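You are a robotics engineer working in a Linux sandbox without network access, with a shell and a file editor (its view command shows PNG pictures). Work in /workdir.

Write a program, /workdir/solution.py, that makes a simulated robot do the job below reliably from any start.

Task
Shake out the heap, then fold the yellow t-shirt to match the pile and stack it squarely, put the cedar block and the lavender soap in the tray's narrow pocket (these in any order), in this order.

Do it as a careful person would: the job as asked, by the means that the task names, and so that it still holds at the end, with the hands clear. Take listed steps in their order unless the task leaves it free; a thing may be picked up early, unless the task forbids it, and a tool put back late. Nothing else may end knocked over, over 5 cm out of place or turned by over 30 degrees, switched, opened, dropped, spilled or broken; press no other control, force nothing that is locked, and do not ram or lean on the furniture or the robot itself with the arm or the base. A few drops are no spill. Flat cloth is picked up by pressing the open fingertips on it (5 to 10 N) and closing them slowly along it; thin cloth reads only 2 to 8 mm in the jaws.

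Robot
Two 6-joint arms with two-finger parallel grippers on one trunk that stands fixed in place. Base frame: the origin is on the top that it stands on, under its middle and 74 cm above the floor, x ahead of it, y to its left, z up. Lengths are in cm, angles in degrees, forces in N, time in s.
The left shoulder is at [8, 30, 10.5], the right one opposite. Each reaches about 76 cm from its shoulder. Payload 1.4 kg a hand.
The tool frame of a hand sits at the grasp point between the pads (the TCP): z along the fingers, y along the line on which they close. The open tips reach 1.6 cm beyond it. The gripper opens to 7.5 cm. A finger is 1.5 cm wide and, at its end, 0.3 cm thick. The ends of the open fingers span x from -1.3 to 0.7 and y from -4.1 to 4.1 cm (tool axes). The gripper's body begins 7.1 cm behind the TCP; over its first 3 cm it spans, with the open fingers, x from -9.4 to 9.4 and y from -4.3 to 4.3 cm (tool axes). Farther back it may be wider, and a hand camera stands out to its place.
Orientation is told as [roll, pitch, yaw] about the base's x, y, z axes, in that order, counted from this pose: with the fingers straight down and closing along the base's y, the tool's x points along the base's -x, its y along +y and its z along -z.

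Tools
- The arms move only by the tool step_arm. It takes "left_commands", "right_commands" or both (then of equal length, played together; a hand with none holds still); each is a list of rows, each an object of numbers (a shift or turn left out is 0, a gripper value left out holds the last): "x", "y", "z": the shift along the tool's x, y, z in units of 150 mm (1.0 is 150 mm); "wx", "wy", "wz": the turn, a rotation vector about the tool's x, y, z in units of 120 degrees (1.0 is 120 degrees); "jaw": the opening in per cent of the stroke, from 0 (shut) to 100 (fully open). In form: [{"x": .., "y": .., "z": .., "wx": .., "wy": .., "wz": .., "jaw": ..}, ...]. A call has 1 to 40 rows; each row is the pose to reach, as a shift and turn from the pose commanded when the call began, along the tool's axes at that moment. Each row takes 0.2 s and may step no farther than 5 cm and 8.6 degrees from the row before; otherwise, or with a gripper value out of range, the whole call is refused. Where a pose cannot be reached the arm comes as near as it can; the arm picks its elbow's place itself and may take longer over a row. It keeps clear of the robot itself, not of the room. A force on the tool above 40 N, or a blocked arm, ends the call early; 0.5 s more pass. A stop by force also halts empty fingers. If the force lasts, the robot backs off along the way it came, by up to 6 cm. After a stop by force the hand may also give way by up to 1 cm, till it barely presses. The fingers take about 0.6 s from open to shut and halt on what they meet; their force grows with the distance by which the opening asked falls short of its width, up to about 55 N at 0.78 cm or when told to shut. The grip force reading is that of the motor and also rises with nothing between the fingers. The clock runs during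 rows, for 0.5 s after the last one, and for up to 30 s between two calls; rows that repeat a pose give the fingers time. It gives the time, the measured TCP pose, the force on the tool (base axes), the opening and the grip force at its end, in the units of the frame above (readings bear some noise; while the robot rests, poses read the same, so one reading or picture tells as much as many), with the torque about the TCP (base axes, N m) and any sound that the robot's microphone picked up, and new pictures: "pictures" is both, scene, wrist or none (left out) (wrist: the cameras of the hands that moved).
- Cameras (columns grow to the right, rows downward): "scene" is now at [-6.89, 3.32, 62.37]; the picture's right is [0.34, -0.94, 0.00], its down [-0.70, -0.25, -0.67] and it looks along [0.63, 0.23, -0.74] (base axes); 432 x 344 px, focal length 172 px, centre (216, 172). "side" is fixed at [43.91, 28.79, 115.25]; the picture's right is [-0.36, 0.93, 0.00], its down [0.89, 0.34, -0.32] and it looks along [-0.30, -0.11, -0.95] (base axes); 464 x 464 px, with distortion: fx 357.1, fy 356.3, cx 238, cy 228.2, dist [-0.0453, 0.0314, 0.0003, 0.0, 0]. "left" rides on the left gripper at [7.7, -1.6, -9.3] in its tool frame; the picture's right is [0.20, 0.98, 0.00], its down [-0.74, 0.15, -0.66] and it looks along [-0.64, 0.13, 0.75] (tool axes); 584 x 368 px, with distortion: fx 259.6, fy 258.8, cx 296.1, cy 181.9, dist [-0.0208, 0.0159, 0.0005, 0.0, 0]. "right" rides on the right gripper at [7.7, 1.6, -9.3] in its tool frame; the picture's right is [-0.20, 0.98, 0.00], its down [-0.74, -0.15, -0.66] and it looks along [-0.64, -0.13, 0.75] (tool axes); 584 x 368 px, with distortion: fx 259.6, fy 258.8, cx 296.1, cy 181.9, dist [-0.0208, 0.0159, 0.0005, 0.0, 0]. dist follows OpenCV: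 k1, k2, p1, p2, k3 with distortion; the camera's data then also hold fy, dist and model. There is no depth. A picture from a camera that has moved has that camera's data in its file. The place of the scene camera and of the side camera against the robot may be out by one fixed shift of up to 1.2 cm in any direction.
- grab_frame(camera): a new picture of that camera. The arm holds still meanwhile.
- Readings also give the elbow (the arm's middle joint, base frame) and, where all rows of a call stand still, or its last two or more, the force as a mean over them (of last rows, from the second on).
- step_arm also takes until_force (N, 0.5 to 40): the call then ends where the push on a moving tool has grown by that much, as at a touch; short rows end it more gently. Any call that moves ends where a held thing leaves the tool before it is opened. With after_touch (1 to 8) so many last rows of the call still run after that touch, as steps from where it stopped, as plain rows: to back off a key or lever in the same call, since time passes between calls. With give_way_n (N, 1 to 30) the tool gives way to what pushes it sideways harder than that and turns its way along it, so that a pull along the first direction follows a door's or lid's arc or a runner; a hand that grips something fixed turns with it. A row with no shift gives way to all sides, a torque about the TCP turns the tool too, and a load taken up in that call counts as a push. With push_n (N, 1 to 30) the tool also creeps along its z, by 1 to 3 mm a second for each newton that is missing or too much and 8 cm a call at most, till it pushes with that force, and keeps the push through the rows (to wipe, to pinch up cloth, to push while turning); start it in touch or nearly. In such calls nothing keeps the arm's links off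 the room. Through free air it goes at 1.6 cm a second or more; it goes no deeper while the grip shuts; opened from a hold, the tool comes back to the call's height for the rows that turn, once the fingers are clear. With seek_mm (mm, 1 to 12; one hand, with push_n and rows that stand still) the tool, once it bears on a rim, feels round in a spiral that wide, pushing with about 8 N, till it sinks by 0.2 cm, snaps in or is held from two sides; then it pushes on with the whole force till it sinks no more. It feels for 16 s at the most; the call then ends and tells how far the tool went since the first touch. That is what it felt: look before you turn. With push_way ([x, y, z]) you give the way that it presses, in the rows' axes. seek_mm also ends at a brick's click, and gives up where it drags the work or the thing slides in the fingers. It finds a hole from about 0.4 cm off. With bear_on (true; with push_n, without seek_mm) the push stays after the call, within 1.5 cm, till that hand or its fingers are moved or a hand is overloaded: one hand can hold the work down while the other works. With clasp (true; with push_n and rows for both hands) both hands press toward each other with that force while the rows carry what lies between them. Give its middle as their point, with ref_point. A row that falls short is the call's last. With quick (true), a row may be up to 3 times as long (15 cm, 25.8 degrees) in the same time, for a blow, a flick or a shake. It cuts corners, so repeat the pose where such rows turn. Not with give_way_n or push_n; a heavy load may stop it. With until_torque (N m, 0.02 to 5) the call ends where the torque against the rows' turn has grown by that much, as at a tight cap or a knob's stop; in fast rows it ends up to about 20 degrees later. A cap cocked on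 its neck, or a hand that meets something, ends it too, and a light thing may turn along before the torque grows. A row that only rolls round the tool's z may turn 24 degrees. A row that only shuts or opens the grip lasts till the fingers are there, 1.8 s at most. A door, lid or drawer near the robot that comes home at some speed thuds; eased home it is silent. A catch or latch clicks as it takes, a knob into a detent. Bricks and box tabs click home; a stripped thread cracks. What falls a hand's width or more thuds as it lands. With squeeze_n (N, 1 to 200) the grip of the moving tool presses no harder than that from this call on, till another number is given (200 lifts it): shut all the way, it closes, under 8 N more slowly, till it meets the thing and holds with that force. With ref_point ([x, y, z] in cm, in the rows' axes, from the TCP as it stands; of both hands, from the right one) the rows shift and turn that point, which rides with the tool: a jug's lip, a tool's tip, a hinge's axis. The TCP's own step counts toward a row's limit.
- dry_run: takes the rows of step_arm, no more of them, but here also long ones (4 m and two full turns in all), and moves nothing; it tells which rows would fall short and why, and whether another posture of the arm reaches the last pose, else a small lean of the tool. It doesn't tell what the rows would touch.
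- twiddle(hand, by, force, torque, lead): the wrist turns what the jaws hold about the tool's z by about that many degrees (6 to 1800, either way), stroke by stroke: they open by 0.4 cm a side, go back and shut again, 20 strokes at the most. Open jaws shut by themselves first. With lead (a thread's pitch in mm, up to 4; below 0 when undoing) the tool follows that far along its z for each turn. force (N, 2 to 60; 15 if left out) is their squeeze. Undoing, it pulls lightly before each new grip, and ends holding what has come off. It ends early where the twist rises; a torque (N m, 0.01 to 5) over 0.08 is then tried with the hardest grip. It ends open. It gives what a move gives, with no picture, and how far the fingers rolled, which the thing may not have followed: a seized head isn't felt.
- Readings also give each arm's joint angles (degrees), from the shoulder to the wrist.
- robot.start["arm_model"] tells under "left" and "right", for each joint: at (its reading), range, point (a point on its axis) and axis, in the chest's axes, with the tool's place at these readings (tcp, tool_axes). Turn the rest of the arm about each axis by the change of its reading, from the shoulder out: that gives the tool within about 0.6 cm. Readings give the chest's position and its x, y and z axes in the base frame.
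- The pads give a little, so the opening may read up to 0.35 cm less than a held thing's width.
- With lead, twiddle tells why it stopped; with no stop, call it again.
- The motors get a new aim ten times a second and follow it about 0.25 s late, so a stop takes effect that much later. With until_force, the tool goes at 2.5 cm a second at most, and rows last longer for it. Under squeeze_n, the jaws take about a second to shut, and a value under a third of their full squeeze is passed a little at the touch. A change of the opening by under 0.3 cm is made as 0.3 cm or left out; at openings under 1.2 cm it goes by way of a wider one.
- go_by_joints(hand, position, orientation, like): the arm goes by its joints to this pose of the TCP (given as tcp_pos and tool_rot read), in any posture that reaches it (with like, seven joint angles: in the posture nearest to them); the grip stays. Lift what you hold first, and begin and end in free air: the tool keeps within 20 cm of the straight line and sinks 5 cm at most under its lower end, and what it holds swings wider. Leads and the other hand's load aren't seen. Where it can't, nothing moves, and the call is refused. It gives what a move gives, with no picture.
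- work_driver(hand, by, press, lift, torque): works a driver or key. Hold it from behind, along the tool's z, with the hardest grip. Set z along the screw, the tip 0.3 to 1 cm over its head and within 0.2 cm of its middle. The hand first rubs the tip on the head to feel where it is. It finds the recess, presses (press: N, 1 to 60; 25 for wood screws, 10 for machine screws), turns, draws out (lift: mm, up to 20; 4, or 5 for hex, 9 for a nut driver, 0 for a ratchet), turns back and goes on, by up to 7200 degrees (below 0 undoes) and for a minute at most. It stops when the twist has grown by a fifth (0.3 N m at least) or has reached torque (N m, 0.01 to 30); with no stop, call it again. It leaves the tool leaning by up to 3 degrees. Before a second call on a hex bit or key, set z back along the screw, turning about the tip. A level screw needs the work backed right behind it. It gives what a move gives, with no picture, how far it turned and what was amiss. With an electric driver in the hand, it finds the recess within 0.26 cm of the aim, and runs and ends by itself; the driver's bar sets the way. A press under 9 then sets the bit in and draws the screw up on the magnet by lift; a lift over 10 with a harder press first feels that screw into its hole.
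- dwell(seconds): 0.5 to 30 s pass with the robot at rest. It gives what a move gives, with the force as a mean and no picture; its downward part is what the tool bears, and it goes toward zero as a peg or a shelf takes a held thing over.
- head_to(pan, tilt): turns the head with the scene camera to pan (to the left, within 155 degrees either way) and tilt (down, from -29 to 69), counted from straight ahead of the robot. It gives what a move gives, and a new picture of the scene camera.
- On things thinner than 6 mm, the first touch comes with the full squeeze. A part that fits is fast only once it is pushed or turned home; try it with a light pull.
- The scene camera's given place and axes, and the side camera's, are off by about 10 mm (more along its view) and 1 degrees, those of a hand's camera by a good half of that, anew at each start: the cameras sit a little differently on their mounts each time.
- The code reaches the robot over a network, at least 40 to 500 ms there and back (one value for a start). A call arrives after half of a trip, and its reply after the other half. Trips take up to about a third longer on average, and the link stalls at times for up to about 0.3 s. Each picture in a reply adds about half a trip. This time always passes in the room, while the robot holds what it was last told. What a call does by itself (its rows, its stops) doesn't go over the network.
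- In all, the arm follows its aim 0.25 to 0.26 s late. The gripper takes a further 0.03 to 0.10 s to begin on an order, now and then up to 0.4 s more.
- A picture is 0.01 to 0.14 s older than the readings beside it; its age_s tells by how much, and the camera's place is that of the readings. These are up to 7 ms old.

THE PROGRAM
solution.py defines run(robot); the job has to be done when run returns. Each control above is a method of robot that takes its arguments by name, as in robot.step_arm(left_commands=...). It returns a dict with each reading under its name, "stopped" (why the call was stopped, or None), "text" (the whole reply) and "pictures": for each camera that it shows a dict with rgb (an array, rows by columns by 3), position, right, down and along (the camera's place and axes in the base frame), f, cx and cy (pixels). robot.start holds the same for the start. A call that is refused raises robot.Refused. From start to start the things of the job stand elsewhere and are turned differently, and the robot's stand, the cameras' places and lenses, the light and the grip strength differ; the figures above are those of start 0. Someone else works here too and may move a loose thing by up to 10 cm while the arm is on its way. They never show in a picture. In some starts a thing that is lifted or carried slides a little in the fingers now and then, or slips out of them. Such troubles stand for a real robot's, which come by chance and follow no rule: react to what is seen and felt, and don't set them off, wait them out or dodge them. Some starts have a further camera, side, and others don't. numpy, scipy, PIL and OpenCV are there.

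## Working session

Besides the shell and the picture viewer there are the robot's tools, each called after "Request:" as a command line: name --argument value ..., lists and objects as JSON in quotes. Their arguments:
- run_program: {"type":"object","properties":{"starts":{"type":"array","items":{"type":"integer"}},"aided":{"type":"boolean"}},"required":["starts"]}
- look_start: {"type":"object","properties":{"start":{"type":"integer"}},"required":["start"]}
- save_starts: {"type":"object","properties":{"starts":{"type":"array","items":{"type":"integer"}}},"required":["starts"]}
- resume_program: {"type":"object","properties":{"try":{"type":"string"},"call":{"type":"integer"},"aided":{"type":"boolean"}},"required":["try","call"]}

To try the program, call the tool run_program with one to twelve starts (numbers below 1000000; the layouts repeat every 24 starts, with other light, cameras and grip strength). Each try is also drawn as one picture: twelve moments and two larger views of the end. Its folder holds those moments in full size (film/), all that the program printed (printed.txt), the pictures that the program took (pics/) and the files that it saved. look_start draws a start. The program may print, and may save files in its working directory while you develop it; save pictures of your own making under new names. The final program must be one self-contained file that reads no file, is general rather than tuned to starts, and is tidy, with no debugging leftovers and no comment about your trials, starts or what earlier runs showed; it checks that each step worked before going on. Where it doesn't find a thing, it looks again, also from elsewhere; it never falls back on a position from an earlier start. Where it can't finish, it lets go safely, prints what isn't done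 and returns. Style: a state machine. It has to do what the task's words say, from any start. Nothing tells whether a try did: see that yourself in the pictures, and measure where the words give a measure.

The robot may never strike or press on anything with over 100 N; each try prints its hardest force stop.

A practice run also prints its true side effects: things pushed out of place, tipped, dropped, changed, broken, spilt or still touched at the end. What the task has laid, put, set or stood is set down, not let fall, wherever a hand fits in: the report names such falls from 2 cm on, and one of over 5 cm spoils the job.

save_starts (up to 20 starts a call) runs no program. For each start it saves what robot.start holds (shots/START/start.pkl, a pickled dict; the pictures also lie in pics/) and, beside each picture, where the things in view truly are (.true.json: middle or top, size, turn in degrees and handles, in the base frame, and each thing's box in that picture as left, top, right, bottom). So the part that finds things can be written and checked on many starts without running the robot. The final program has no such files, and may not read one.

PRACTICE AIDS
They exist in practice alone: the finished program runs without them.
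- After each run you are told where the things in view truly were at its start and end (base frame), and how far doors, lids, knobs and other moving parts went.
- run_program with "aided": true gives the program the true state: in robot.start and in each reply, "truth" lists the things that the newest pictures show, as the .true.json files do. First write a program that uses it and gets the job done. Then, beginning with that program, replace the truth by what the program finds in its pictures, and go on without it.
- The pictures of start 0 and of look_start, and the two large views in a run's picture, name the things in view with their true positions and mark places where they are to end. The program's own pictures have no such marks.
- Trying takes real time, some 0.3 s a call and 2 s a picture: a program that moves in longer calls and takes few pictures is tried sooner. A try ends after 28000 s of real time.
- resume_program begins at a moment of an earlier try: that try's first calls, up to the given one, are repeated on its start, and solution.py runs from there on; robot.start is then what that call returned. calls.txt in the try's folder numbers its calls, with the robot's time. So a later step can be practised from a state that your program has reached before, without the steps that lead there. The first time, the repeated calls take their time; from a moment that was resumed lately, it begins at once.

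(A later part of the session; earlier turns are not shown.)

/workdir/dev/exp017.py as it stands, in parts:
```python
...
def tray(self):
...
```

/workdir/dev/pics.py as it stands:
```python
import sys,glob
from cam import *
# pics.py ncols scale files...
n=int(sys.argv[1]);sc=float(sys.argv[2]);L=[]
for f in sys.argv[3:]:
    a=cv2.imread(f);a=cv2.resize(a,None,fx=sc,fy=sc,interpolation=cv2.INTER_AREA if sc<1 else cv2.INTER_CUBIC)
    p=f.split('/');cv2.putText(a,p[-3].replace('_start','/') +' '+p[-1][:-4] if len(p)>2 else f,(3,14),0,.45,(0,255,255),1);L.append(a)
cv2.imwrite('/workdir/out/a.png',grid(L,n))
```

```bash
cd /workdir/dev && python3 pics.py 2 1.2 ../runs/028_start196/pics/146_left.png ../runs/028_start196/pics/146_right.png ../runs/028_start196/pics/147_left.png ../runs/028_start196/pics/147_right.png ../runs/028_start196/pics/148_left.png ../runs/028_start196/pics/148_right.png; tail -30 ../runs/028_start196/log.txt
```

```text
[4] head survey/look t=212.2 real=8
over [33.75265646 -2.88392061] [18.42969051 -2.88255824] -1.0696603013431245
[5] step turn_over/pinch t=221.7 real=79 | l [34.2,-4.0,3.0] [-11,26,8] F[-1,2,5] o0.63 g55 | r [18.6,-3.6,2.6] [0,-27,21] F[-2,-2,14] o0.8 g10
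[6] step turn_over/follow/carry t=225.9 real=123 | l [33.9,-0.8,11.2] [-29,13,0] F[-3,2,-2] o0.62 g55 | r [18.2,-2.0,11.0] [8,-26,0] F[0,4,1] o0.5 g55
   shirt [[[24.7,-1.5,1.3],[32.1,-1.6,0.2],[21.6,3.7,2.7],[28.5,5.4,2.5]],'neck',[27.8,-0.7,0.2],'open',0.13,'top',10.8]
[8] step turn_over/follow/carry t=228.8 real=155 | l [33.6,-20.9,5.1] [-33,-9,-19] F[-4,5,0] o0.6 g56 | r [19.2,-21.7,4.6] [5,-13,-8] F[0,2,1] o0.5 g55
   shirt [[[23.7,-8.1,0.6],[32.3,-6.8,0.5],[21.9,-13.6,1.6],[29.3,-12.0,3.0]],'neck',[27.2,-5.4,0.3],'open',0.23,'top',4.8]
   gap 4.6 row 0 own -1.0 row 4 of 7
[10] step turn_over/release_flip t=231.8 real=180 | l [34.6,-23.3,7.0] [-37,-15,-18] F[-2,4,-2] o2.51 g0 | r [18.9,-24.4,7.9] [4,-11,-8] F[-1,0,-2] o2.51 g0
[11] step turn_over/release_flip/aside t=235.1 real=185 | l [24.2,42.1,15.0] [0,0,0] F[1,1,0] o2.51 g0 | r [24.0,-41.8,14.9] [0,0,0] F[-2,2,-2] o2.51 g0
   shirt [[[23.7,-8.0,0.6],[32.3,-6.8,0.5],[22.0,-13.5,1.5],[29.3,-11.9,3.0]],'neck',[27.3,-5.4,0.2],'open',0.26,'top',4.5]
[13] step fetch_tray/tray_view t=238.1 real=189 | l [27.0,-10.0,16.2] [-8,-13,-29] F[-6,9,-5] o2.51 g0
[14] head fetch_tray/tray_view/look t=240.0 real=192
   shirt [[[23.7,-8.0,0.6],[32.3,-6.8,0.5],[22.0,-13.5,1.5],[29.3,-11.9,3.0]],'neck',[27.3,-5.4,0.2],'open',0.26,'top',4.5]
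far Box(middle=array([24.22199045, 57.786096  ]), yaw=np.float64(-0.5), size=None, contrast=np.float32(0.24019396))
[16] step fetch_tray/slide_tray t=244.2 real=197 | l [25.6,44.8,2.8] [1,0,0] F[-1,0,0] o4.2 g0
[17] step fetch_tray/slide_tray t=246.2 real=201 | l [25.3,44.8,2.5] [0,0,1] F[0,-1,1] o0.49 g55
[18] step fetch_tray/slide_tray t=251.6 real=211 | l [30.1,5.9,2.8] [1,3,-2] F[-3,6,1] o0.49 g55
[19] step fetch_tray/slide_tray t=253.4 real=214 | l [31.3,4.1,2.8] [-2,1,-2] F[5,-3,5] o0.49 g55
[20] step fetch_tray/slide_tray t=255.8 real=217 | l [31.3,4.6,12.8] [0,1,0] F[-1,2,-2] o2.98 g0
[21] step fetch_tray/aside t=257.5 real=219 | l [23.8,42.0,14.8] [0,0,0] F[-2,-1,-2] o2.98 g0
   shirt [[[23.7,-8.0,0.6],[32.3,-6.8,0.5],[22.0,-13.5,1.5],[29.3,-11.9,3.0]],'neck',[27.3,-5.4,0.2],'open',0.26,'top',4.5]
[23] head stack/view/look t=259.9 real=223
   shirt [[[23.7,-8.0,0.6],[32.3,-6.8,0.5],[22.0,-13.5,1.5],[29.3,-11.9,3.0]],'neck',[27.3,-5.4,0.2],'open',0.26,'top',4.5]
mid Box(middle=array([34.30350407, 16.54914774]), yaw=np.float64(-1.166666666666667), size=array([20.9, 17.4]), contrast=np.float32(0.44842553)) Box(middle=array([31.15707125, 16.40739042]), yaw=np.float64(-4.5), size=None, contrast=np.float32(0.27163422))
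packet 21.0522695279169 [18.03500586 36.7680363 ] [27.14329167 -9.41405594] -1.639484915586586 16.252269527916898
[25] step stack t=264.4 real=242 | l [35.7,-9.2,2.6] [-14,-12,-72] F[-4,3,4] o4.98 g0 | r [19.0,-8.3,2.9] [18,7,-56] F[-2,-3,13] o4.98 g0
[26] step stack t=267.9 real=282 | l [35.1,-9.5,2.7] [-16,-13,-71] F[-1,2,6] o0.35 g55 | r [19.7,-7.6,2.7] [20,8,-56] F[-1,0,5] o0.41 g55
[27] step stack/carry t=269.5 real=299 | l [34.7,-9.1,4.6] [-16,-13,-71] F[-1,-1,-1] o0.35 g55 | r [19.0,-9.2,5.8] [16,5,-57] F[1,0,-2] o0.41 g54
   shirt [[[24.2,-8.7,0.3],[32.7,-6.4,0.5],[22.8,-13.5,1.7],[29.3,-11.8,2.8]],'neck',[26.9,-5.5,1.8],'open',0.25,'top',7.0]
```

View /workdir/out/a.png

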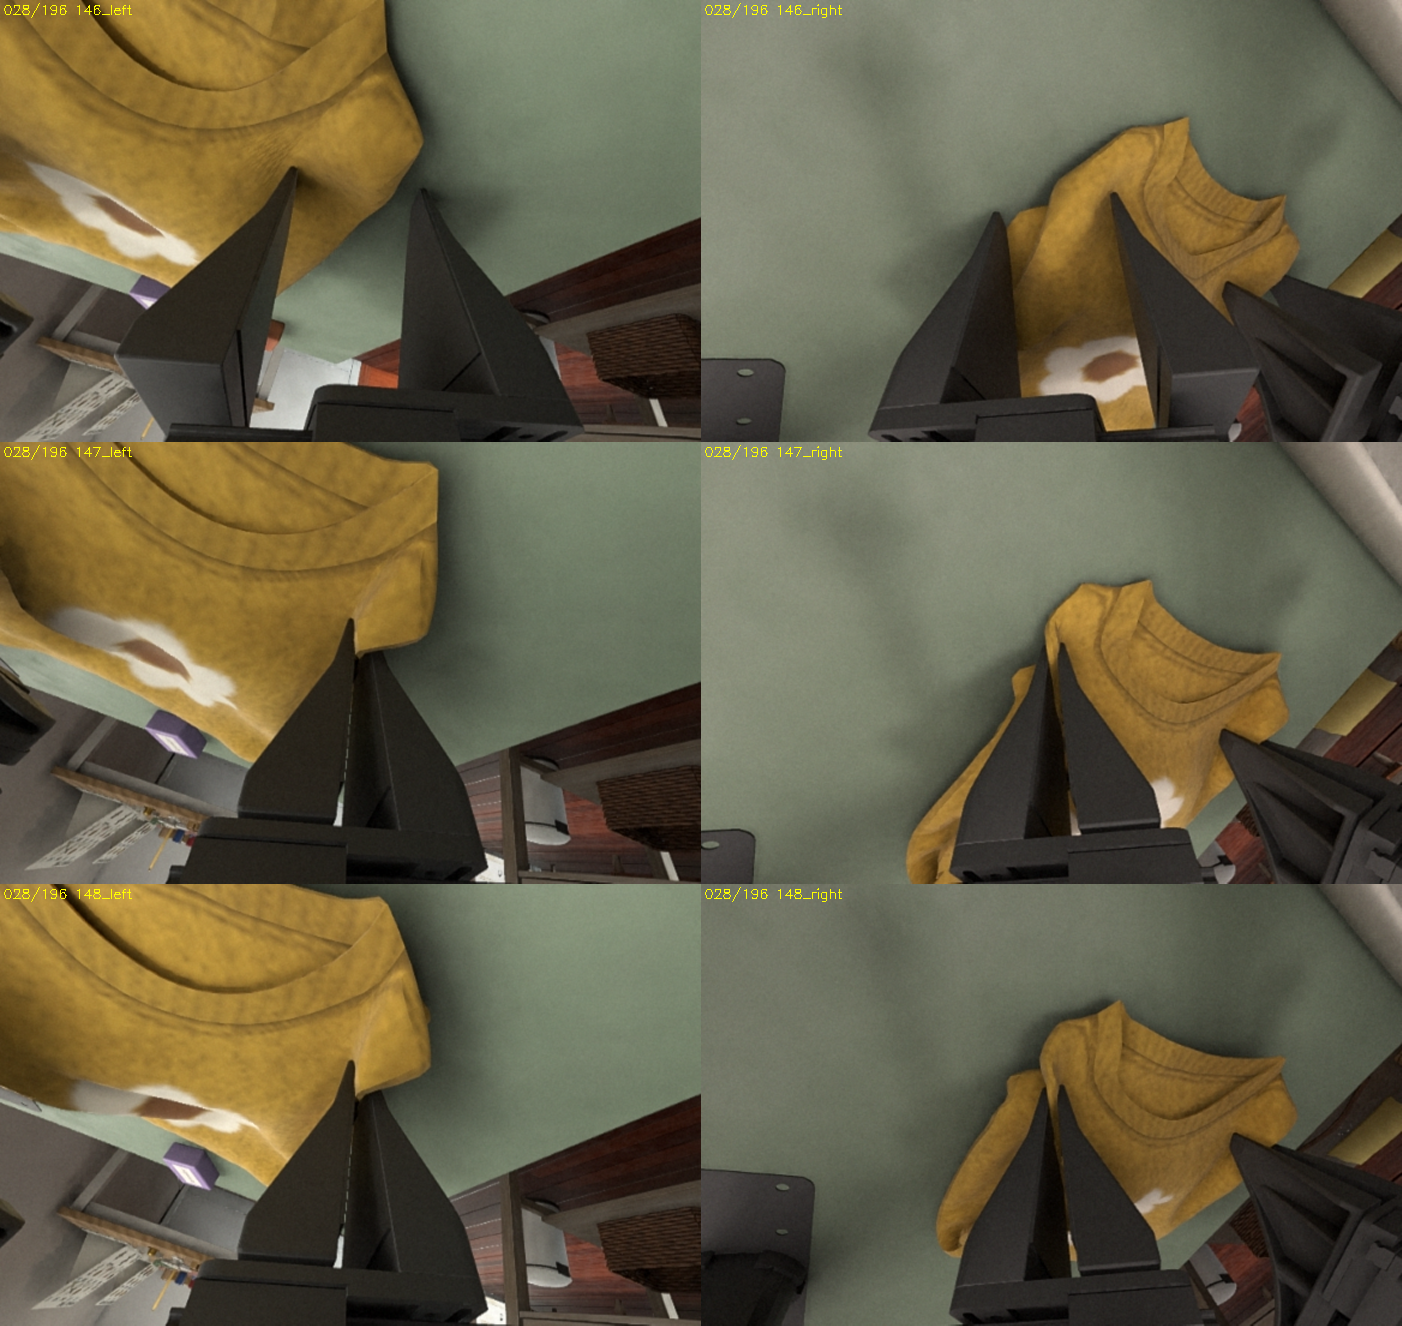

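```bash
cd /workdir && ls runs/024_start196/pics | grep png | tr '\n' ' '; grep -n "stack" -A1 runs/024_start196/log.txt | cut -c1-260 | head -40; ls runs | grep 019; cat dev/zoom.py | head -30; sed -n '/def stack/,/def return_tray/p' dev/e_job_024.py
```

```text
093_side.png 097_scene.png 100_scene.png 101_side.png 106_scene.png 107_side.png 109_scene.png 110_side.png 112_scene.png 113_side.png 120_scene.png 121_side.png 122_scene.png 123_side.png 125_scene.png 126_side.png 127_scene.png 128_side.png 129_scene.png 130_side.png 138_scene.png 139_side.png 140_scene.png 141_side.png 142_scene.png 143_side.png 145_right.png 149_scene.png 150_side.png 152_left.png 155_left.png 160_left.png 161_scene.png 162_side.png 166_scene.png 167_side.png 169_right.png 173_scene.png 174_side.png 176_left.png 179_left.png 184_left.png 185_scene.png 186_side.png 35:[27] head stack/view/look t=225.3 real=205
36-   shirt [[[22.6,-24.7,1.4],[31.2,-27.1,0.2],[21.5,-14.2,1.5],[28.3,-15.3,0.7]],'neck',[26.6,-22.6,0.2],'open',0.28,'top',4.0]
--
39:[29] step stack/pinch t=235.2 real=263 | l [33.8,-5.3,2.9] [-11,26,9] F[-3,3,6] o0.63 g55 | r [18.5,-4.8,2.6] [0,-28,22] F[-1,-1,13] o0.62 g29
40:[30] step stack/follow/carry t=240.6 real=307 | l [21.3,24.8,27.4] [-46,-14,70] F[1,-4,2] o0.62 g54 | r [23.0,9.2,27.7] [3,-37,87] F[-2,0,-3] o0.52 g54
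41-   shirt [[[24.4,11.8,6.6],[26.4,27.3,8.4],[24.8,14.8,16.0],[22.5,20.6,15.5]],'neck',[22.3,20.7,9.2],'open',0.1,'top',28.4]
42:[32] step stack/follow/carry t=245.4 real=342 | l [44.9,26.2,8.6] [4,26,81] F[-4,-2,0] o0.59 g55 | r [44.3,10.1,9.4] [-3,-31,88] F[-2,1,1] o0.52 g55
43-   shirt [[[26.7,10.4,6.0],[31.5,27.5,2.2],[35.8,14.1,5.2],[34.2,19.6,6.7]],'neck',[28.4,19.2,4.8],'open',0.25,'top',9.1]
44:[34] step stack/aside t=250.9 real=367 | l [24.3,42.1,14.9] [0,0,0] F[2,2,2] o3.99 g0 | r [24.6,-42.4,15.0] [0,0,0] F[2,-1,1] o4.02 g0
45-   shirt [[[26.7,10.4,6.0],[31.5,27.6,2.3],[35.8,14.1,5.2],[34.1,19.5,6.6]],'neck',[28.4,19.2,4.8],'open',0.28,'top',8.2]
019_start196
"""zoom.py NCOL SCALE HALF run/pic:x,y,z ... : ortho close-ups"""
import sys
from cam import *
n,S,H=int(sys.argv[1]),float(sys.argv[2]),float(sys.argv[3]); L=[]
for a in sys.argv[4:]:
    f,c=a.split(':'); r,p=f.split('/'); x,y,z=map(float,c.split(','))
    im=ortho(load(f'/workdir/runs/{r}/pics/{p}.png'),(x-H,x+H),(y-H,y+H),S,z,False); cv2.putText(im,r[-3:]+' '+p,(3,14),0,.5,(0,255,255),1); L.append(im)
cv2.imwrite('/workdir/out/a.png',grid(L,n))
    def stack(self):
        plan = self.view(RIM)
        pile = self.find_pile(plan)
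        self.tray = self.find_tray(plan, pile.middle - 3.4 * heading(pile.yaw), pile.yaw)
        print("mid", pile, self.find_pile(plan, 3), self.tray)
        plan, mask = self.shirt(1.8)
        points = plan.points(mask)
        middle = points.mean(0)
        normal, edge = side_line(points, vec(0, 1), (-middle[0] - 7, -middle[0] + 7))
        out = -left_of(normal)
        sides = np.quantile(points[points @ normal > edge - 6] @ out, (0.005, 0.995))
        length = edge - np.quantile(points @ normal, 0.002)
        span, fold, turn = np.ptp(sides) - 3.2, sides.mean() * out + (edge - V.get("inset", 1.0)) * normal, bearing(out)
        print("packet", length, np.ptp(sides), fold, turn)
        grips = abreast(fold, PRESS, turn, span, SPLAY["take"])
        self.pinch(grips, gap=V.get("gap", 4.6), height=7, first={"right": grips["right"] + (5, -10, 10, 0, 0, 0), "left": grips["left"] + (5, 10, 13, 0, 0, 0)})
        span += V.get("taut", 0.8)
        hang = length - 1.5
        over = lambda s, h, splay: abreast(pile.middle + s * heading(pile.yaw), PILE_TOP + TIPS + h, pile.yaw + 90, span, SPLAY[splay])
        high = PILE_TOP + TIPS + hang + 1
        self.follow([abreast(fold + (0, -2), 9, turn, span, SPLAY["take"]), abreast(fold + (0, -7), 18, 10, span, SPLAY["lift"]),
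                     abreast(vec(26, -9), high, 30, span, SPLAY["lift"]), abreast(vec(23, 0), high, 70, span, SPLAY["turn"]),
                     over(-13.3, hang + 0.5, "near")], 16)
        last = length / 2 - V.get("ear", 1.8)
        self.follow([over(-12, hang - 2, "near"), over(-9, hang - 3, "near"), over(0, 9.5, "lower"), over(last - 2.5, 3.8, "lay"),
                     over(last, 2, "lay")], 12)
        motion = self.move().jaw(4).wait(3).by(x=3.5, z=0.5, speed=10).by(z=5)
        self.aside(motion.to({"left": pose((38, 30), 15, 30), "right": pose((38, -8), 15, 40)}))
        return "return_tray"

    def return_tray(self):
```

```bash
cd /workdir/dev && python3 zoom.py 2 14 20 024_start196/125_scene:23,17,15 024_start196/126_side:23,17,15 024_start196/129_scene:34,17,6 024_start196/130_side:34,17,6
```

```text
(no output)
```

View /workdir/out/a.png

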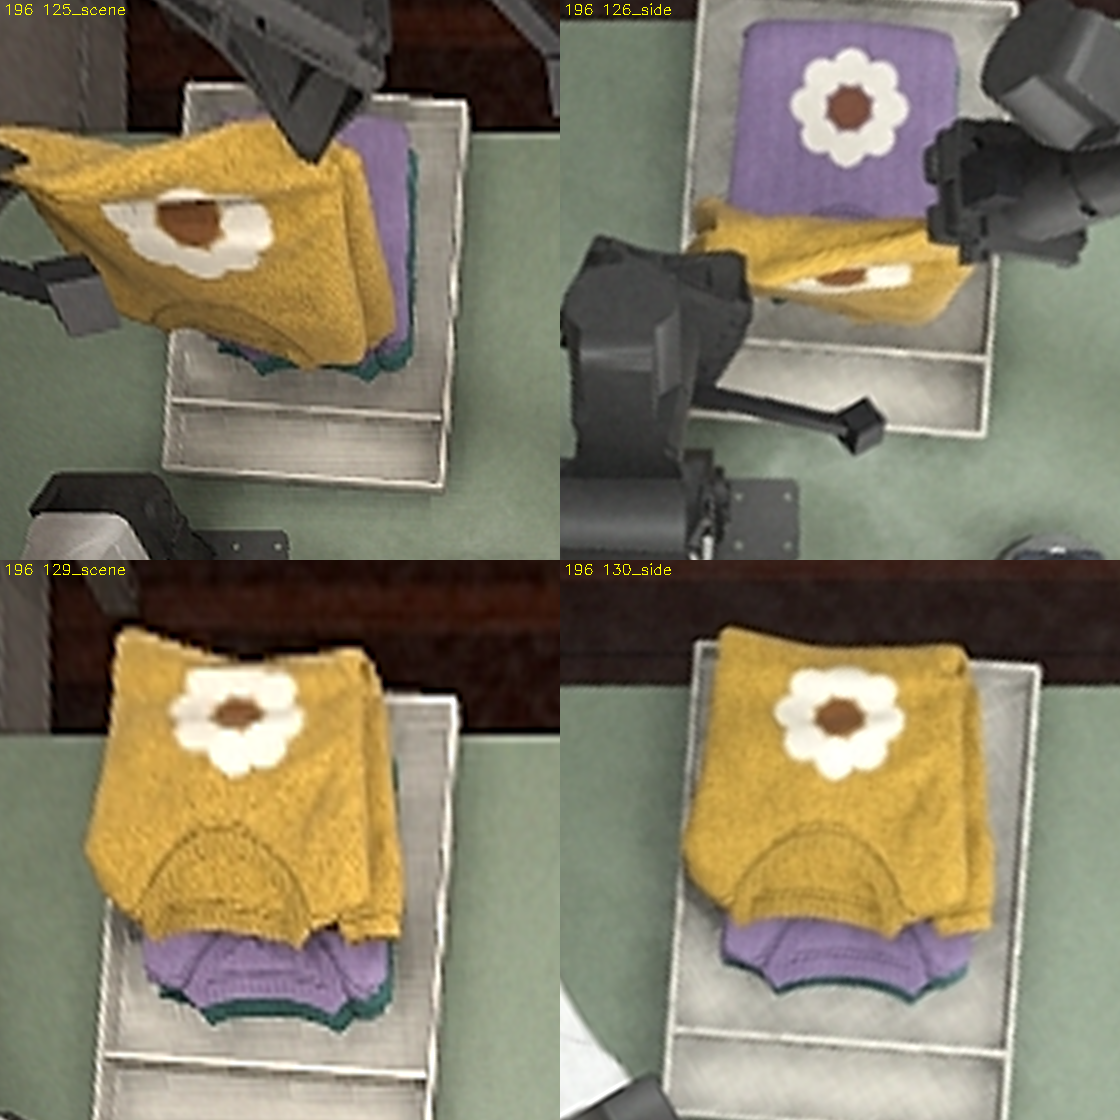

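```bash
cd /workdir && cp src/e_job.py dev/e_job_028.py
cat src/b_see.py | sed -n '/def box/,/^def calibrate/p'; cat dev/stub_main.py; cat dev/mock2.py | head -120
```

```text
    def box(self, field, middle, yaw, size, heights, reach, swing, give=0.0):
        """Fits an upright box to where `field` is high, within a reach and a swing of the guess.

        Its sides may give by so much from the size. Gives middle, yaw, size and the contrast at the sides.
        """
        steps = np.arange(-round(reach * 10), round(reach * 10) + 1) / 10
        allowed = np.abs(steps[:, None] + steps) <= give + 0.01
        fits = []
        for turn in yaw + np.linspace(-swing, swing, 25):
            drops = []
            for side in range(4):
                normal, half, breadth = heading(turn + 90 * side), size[side % 2] / 2, size[1 - side % 2] / 2
                z = heights[int((self.eye[:2] - middle) @ normal < half)]
                rim = middle + (half + steps)[:, None, None] * normal + np.linspace(-0.75, 0.75, 14)[:, None] * breadth * left_of(normal)
                rim = self.eye[:2] + (rim - self.eye[:2]) * (self.eye[2] - self.z) / (self.eye[2] - z)
                drops.append(sum(self.sample(field, rim - d * normal) - self.sample(field, rim + d * normal) for d in (0.2, 0.5)).mean(1) / 2)
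            pairs = [np.where(allowed, drops[axis][:, None] + drops[axis + 2], -9) for axis in (0, 1)]
            moved = np.array([steps[list(np.unravel_index(pair.argmax(), pair.shape))] for pair in pairs])
            shift = (moved[:, 0] - moved[:, 1]) / 2
            fits.append(Box(middle + shift[0] * heading(turn) + shift[1] * heading(turn + 90), turn,
                            size + moved.sum(1), sum(pair.max() for pair in pairs) / 4))
        return max(fits, key=lambda fit: fit.contrast)

    def frame(self, lines, middle, yaw, reach, swing):
        """Fits a frame of thin bright lines, within a reach and a swing of the guess: (middle, yaw, contrast).

        `lines` gives the offsets of those that cross the yaw's heading, and of those that run along it.
        """
        steps, fits = np.arange(-reach, reach, 0.1), []
        for turn in yaw + np.arange(-swing, swing + 0.1, 0.5):
            place, contrast = middle, 0
            for axis, offsets in enumerate(lines):
                normal = heading(turn + 90 * axis)
                run = np.linspace(-0.8, 0.8, 30)[:, None] * max(lines[1 - axis]) * left_of(normal)
                at = place + np.add.outer(steps, offsets)[..., None, None] * normal + run
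                sides = [self.sample(self.light, at) - self.sample(self.light, at + d * normal) for d in (-0.7, 0.7)]
                ridges = np.clip(np.minimum(*sides) + sum(sides) / 4, -0.05, 0.3).mean((1, 2))
                place, contrast = place + steps[ridges.argmax()] * normal, contrast + ridges.max() / 2
            fits.append(Box(place, turn, None, contrast))
        return max(fits, key=lambda fit: fit.contrast)

    def greenest(self):
        """The table's colour, where it fills a good part of the plan."""
        red, blue = self.smooth(self.red, 0.5)[self.seen], self.smooth(self.blue, 0.5)[self.seen]
        bare = red < np.percentile(red, 20) + 0.05
        return vec(np.median(red[bare]), np.median(blue[bare]))


def fit_line(u, v, keep=0.7):
    """v = a + b u through the points that agree best; gives (a, b) and those points."""
    chosen = np.abs(v - np.median(v)) <= np.quantile(np.abs(v - np.median(v)), keep)
    for _ in range(5):
        b, a = np.polyfit(u[chosen], v[chosen], 1)
        miss = np.abs(v - a - b * u)
        chosen = miss <= max(np.quantile(miss, keep), 0.15)
    return (a, b), chosen


def plate_end(picture, tint, side):
    """The pixel of the middle of a mounting plate's inner end."""
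    plan = Plan(picture, (-5, 17), sorted((side * 12, side * 32)), PLATE_Z, tint, cell=0.1)
    bare = plan.light - 1.5 * np.clip(plan.red + plan.blue, -0.1, 0.35)
    middle, half = vec(np.mean(PLATE_X), side * PLATE_Y), np.ptp(PLATE_X) / 2
    shifts = np.stack(np.meshgrid(*[np.arange(-4.5, 4.5, 0.1)] * 2), -1).reshape(-1, 1, 2)
    end = [(x, 0) for x in np.linspace(0.6 - half, half - 0.6, 12)]
    edges = [(end, (0, -side))] + [([(s * half, side * y) for y in np.linspace(0.6, 4, 8)], (s, 0)) for s in (1, -1)]
    score = 0
    for points, normal in edges:
        at, step = middle + shifts + points, 0.25 * vec(*normal)
        score = score + np.sqrt(np.maximum((plan.sample(bare, at + step) - plan.sample(bare, at - step)).mean(1), 0))
    return picture.pixels(np.r_[middle + shifts[score.argmax(), 0], PLATE_Z])


def table_edge(picture, tint, axis, sign, span):
    """Pixels on a straight edge of the table: the front one (axis 0, sign 1) or the right one (1, -1)."""
    plan = Plan(picture, (-16, 76), (-76, 34), 0, tint)
    table = np.hypot(plan.smooth(plan.red, 0.4), plan.smooth(plan.blue, 0.4)) < 0.13
    normal, along = sign * np.eye(2)[axis], np.arange(*span, 0.5)
    lines = np.stack(np.meshgrid(np.arange(28, 70, 0.25), np.arange(-0.07, 0.071, 0.01)), -1).reshape(-1, 2)
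    rims = (lines[:, :1] + lines[:, 1:] * along)[..., None] * normal + along[:, None] * np.eye(2)[1 - axis]
    drops = plan.sample(plan.light, rims - 0.7 * normal) - plan.sample(plan.light, rims + 0.7 * normal)
    drops = np.clip(drops, 0, 0.8) * plan.sample(table & plan.seen, rims - 1.5 * normal)
    best = drops.sum(1).argmax()
    rim, steps = rims[best][drops[best] > 0.5 * drops[best].max()], np.arange(-1.2, 1.21, 0.1)
    falls = np.maximum(-np.diff(plan.sample(np.exp(plan.light), rim[:, None] + steps[:, None] * normal)), 0) ** 2
    rim = rim + (falls @ (steps[1:] - 0.05) / (falls.sum(1) + 1e-6))[:, None] * normal
    rim = rim[fit_line(rim[:, 1 - axis], rim[:, axis])[1]]
    return picture.pixels(np.c_[rim, np.zeros(len(rim))])


def calibrate(data):
import sys; sys.path.insert(0,'/workdir/dev')
from wrap import *
@safe
def run(robot):
    G,R=load(robot); V=G['V']; V.update(state='turn_over',snap='scene',after=None); log(V)
    for f in ('gapcheck',): exec(compile(open('/workdir/dev/%s.py'%f).read(),f,'exec'),G)
    G['run'](R)
"""Mock with drawn pictures: python3 mock2.py START  (checks logic, row limits, reach)"""
import sys; sys.path.insert(0,'/workdir/dev')
from mock import *
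import cv2, cam
def shape(state,front):
    hx=min(front-5,37)
    if state=='spread': return [(hx,19.6),(hx,-11.6),(hx-26,-11.6),(hx-26,-17),(hx-34,-15),(hx-34,24),(hx-26,26),(hx-26,19.6)]
    if state=='fold_near': return [(15,23.5),(15,-3),(9,-6),(9,-13),(15,-16),(26,-19),(36,-19),(46,-16),(54,-13),(52,-6),(46.3,-3),(46.3,23.5)]
    if state=='draw_in': return [(21,23.5),(21,-17),(26,-19),(36,-19),(46,-16),(54,-13),(52,-6),(46.3,-3),(46.3,23.5)]
    g=float(np.clip(front-36,11.5,17)); dy=float(os.environ.get('DY',0))-1.5; a=17+float(os.environ.get('DX',0))
    if state=='fold_far': return [(g,20+dy),(g,-20+dy),(g+5,-22+dy),(g+15,-22+dy),(g+25,-19+dy),(g+34,-12+dy),(g+29,-4+dy),(g+25.3,-4.5+dy),(g+25.3,20+dy)]
    strip=lambda g,h:[(g,h+dy),(g,-20+dy),(g+4,-22+dy),(g+15,-22+dy),(g+19,-20+dy),(g+19,h+dy)]
    if state=='draw_out': return strip(g,20)
    if state=='fold_half': return strip(a,20)
    if state=='turn_over': return strip(a,-1)
    if state=='stack': return [(x,-27.5-y) for x,y in strip(a,-1)]
class M2(Mock):
    def __init__(s,i):
        Mock.__init__(s,i); s.pic=cam.load('/workdir/runs/009_start13/pics/003_scene.png')
    def patch(s,G):
        J=G['Job']; Box=G['Box']; view=J.view; T={t['name']:t for t in s.start['truth']}
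        tray=[t for n,t in T.items() if n=='drawer tray'][0]; s.tray=np.array(tray.get('centre',tray.get('top'))[:2]); s.things={'block':np.array([30,-20.]),'soap':np.array([20,-22.])}
        def v(job,*a,**k):
            fr=sys._getframe(1);names=[]
            while fr:
                if fr.f_locals.get('self') is job: names.append(fr.f_code.co_name)
                fr=fr.f_back
            poly=shape(names[-1],job.front); job.look()
            if poly:
                P=G['Picture'](s.pic,job.mount); im=s.pic['rgb'].copy()
                col=im[tuple(P.pixels([20,-12,0])[::-1].astype(int))].astype(float)
                cv2.fillPoly(im,[P.pixels([(10,40,0),(52,40,0),(52,-40,0),(10,-40,0)]).astype(np.int32)],col.tolist())
                cv2.fillPoly(im,[(P.pixels(np.c_[poly,np.full(len(poly),.5)])*8).astype(np.int32)],np.clip(col*np.exp([.29,0,-.57])*1.2,0,255).tolist(),shift=3)
                job.arms.reading=dict(job.arms.reading,pictures={'scene':dict(s.pic,rgb=im)})
            return view(job,*a,**k)
        J.view=v
        J.find_pile=lambda job,*a,**k: Box(s.tray+(3.4,0),2.,G['PILE'],1)
        J.find_tray=lambda job,*a,**k: Box(s.tray.copy(),2.,G['TRAY'],1)
        slide=J.slide_tray
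        def sl(job,tray,places,yaw): slide(job,tray,places,yaw); s.tray=np.array(places[-1],float)
        J.slide_tray=sl
        J.find=lambda job,name:(s.things[name],20)
        put=J.put
        def pt(job,hand,place,yaws): put(job,hand,place,yaws); s.things[s.held]=np.array(place,float)
        J.put=pt
        def small(plan,name,where): s.held=name; s.width=3.3; return [(0,s.things[name],20)]
        G['small_things']=small
        take=J.take
        def tk(job,hand,name,*a,**k):
            try: return take(job,hand,name,*a,**k)
            except G['Trouble'] as e:
                if 'missed' not in str(e): raise
                return 0
        J.take=tk
        s.rec=[]; step=G['Arms'].step
        def st(arms,rows,**o):
            fr=sys._getframe(1);names=[]
            while fr:
                if type(fr.f_locals.get('self')) is J: names.append(fr.f_code.co_name)
                fr=fr.f_back
            for i in range(len(next(iter(rows.values())))): s.rec.append(('/'.join(names[::-1][:2]),[(rows[h][i] if h in rows else arms.aim[h])[:2] for h in G['HANDS']]))
            return step(arms,rows,**o)
        G['Arms'].step=st
        G['Plan'].greenest=lambda p,g=G['Plan'].greenest: g(p) if p.seen.any() else np.zeros(2)
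    def reply(s,pics=()):
        s.st['stopped']=None
        r=Mock.reply(s,[p for p in pics if p!='scene'])
        if 'scene' in pics: r['pictures']['scene']=s.pic
        return r
    def grab_frame(s,camera): return {'pictures':s.reply([camera])['pictures'],'text':''}
    def step_arm(s,**k):
        r=Mock.step_arm(s,**k); r['left_finger_force']=r['right_finger_force']=50; return r
    def dry_run(s,**k): return {'text':'ok'}
if __name__=='__main__':
    i=int(sys.argv[1]);d=f'/tmp/mock_start{i}';os.makedirs(d,exist_ok=True);os.chdir(d)
    if os.path.exists('log.txt'): os.remove('log.txt')
    m=M2(i);runpy.run_path(sys.argv[2] if len(sys.argv)>2 else '/workdir/solution.py')['run'](m);print('mock time',m.st['time_s'])
    if os.environ.get('REC'): pickle.dump(m.rec,open(os.environ['REC'],'wb'))
```

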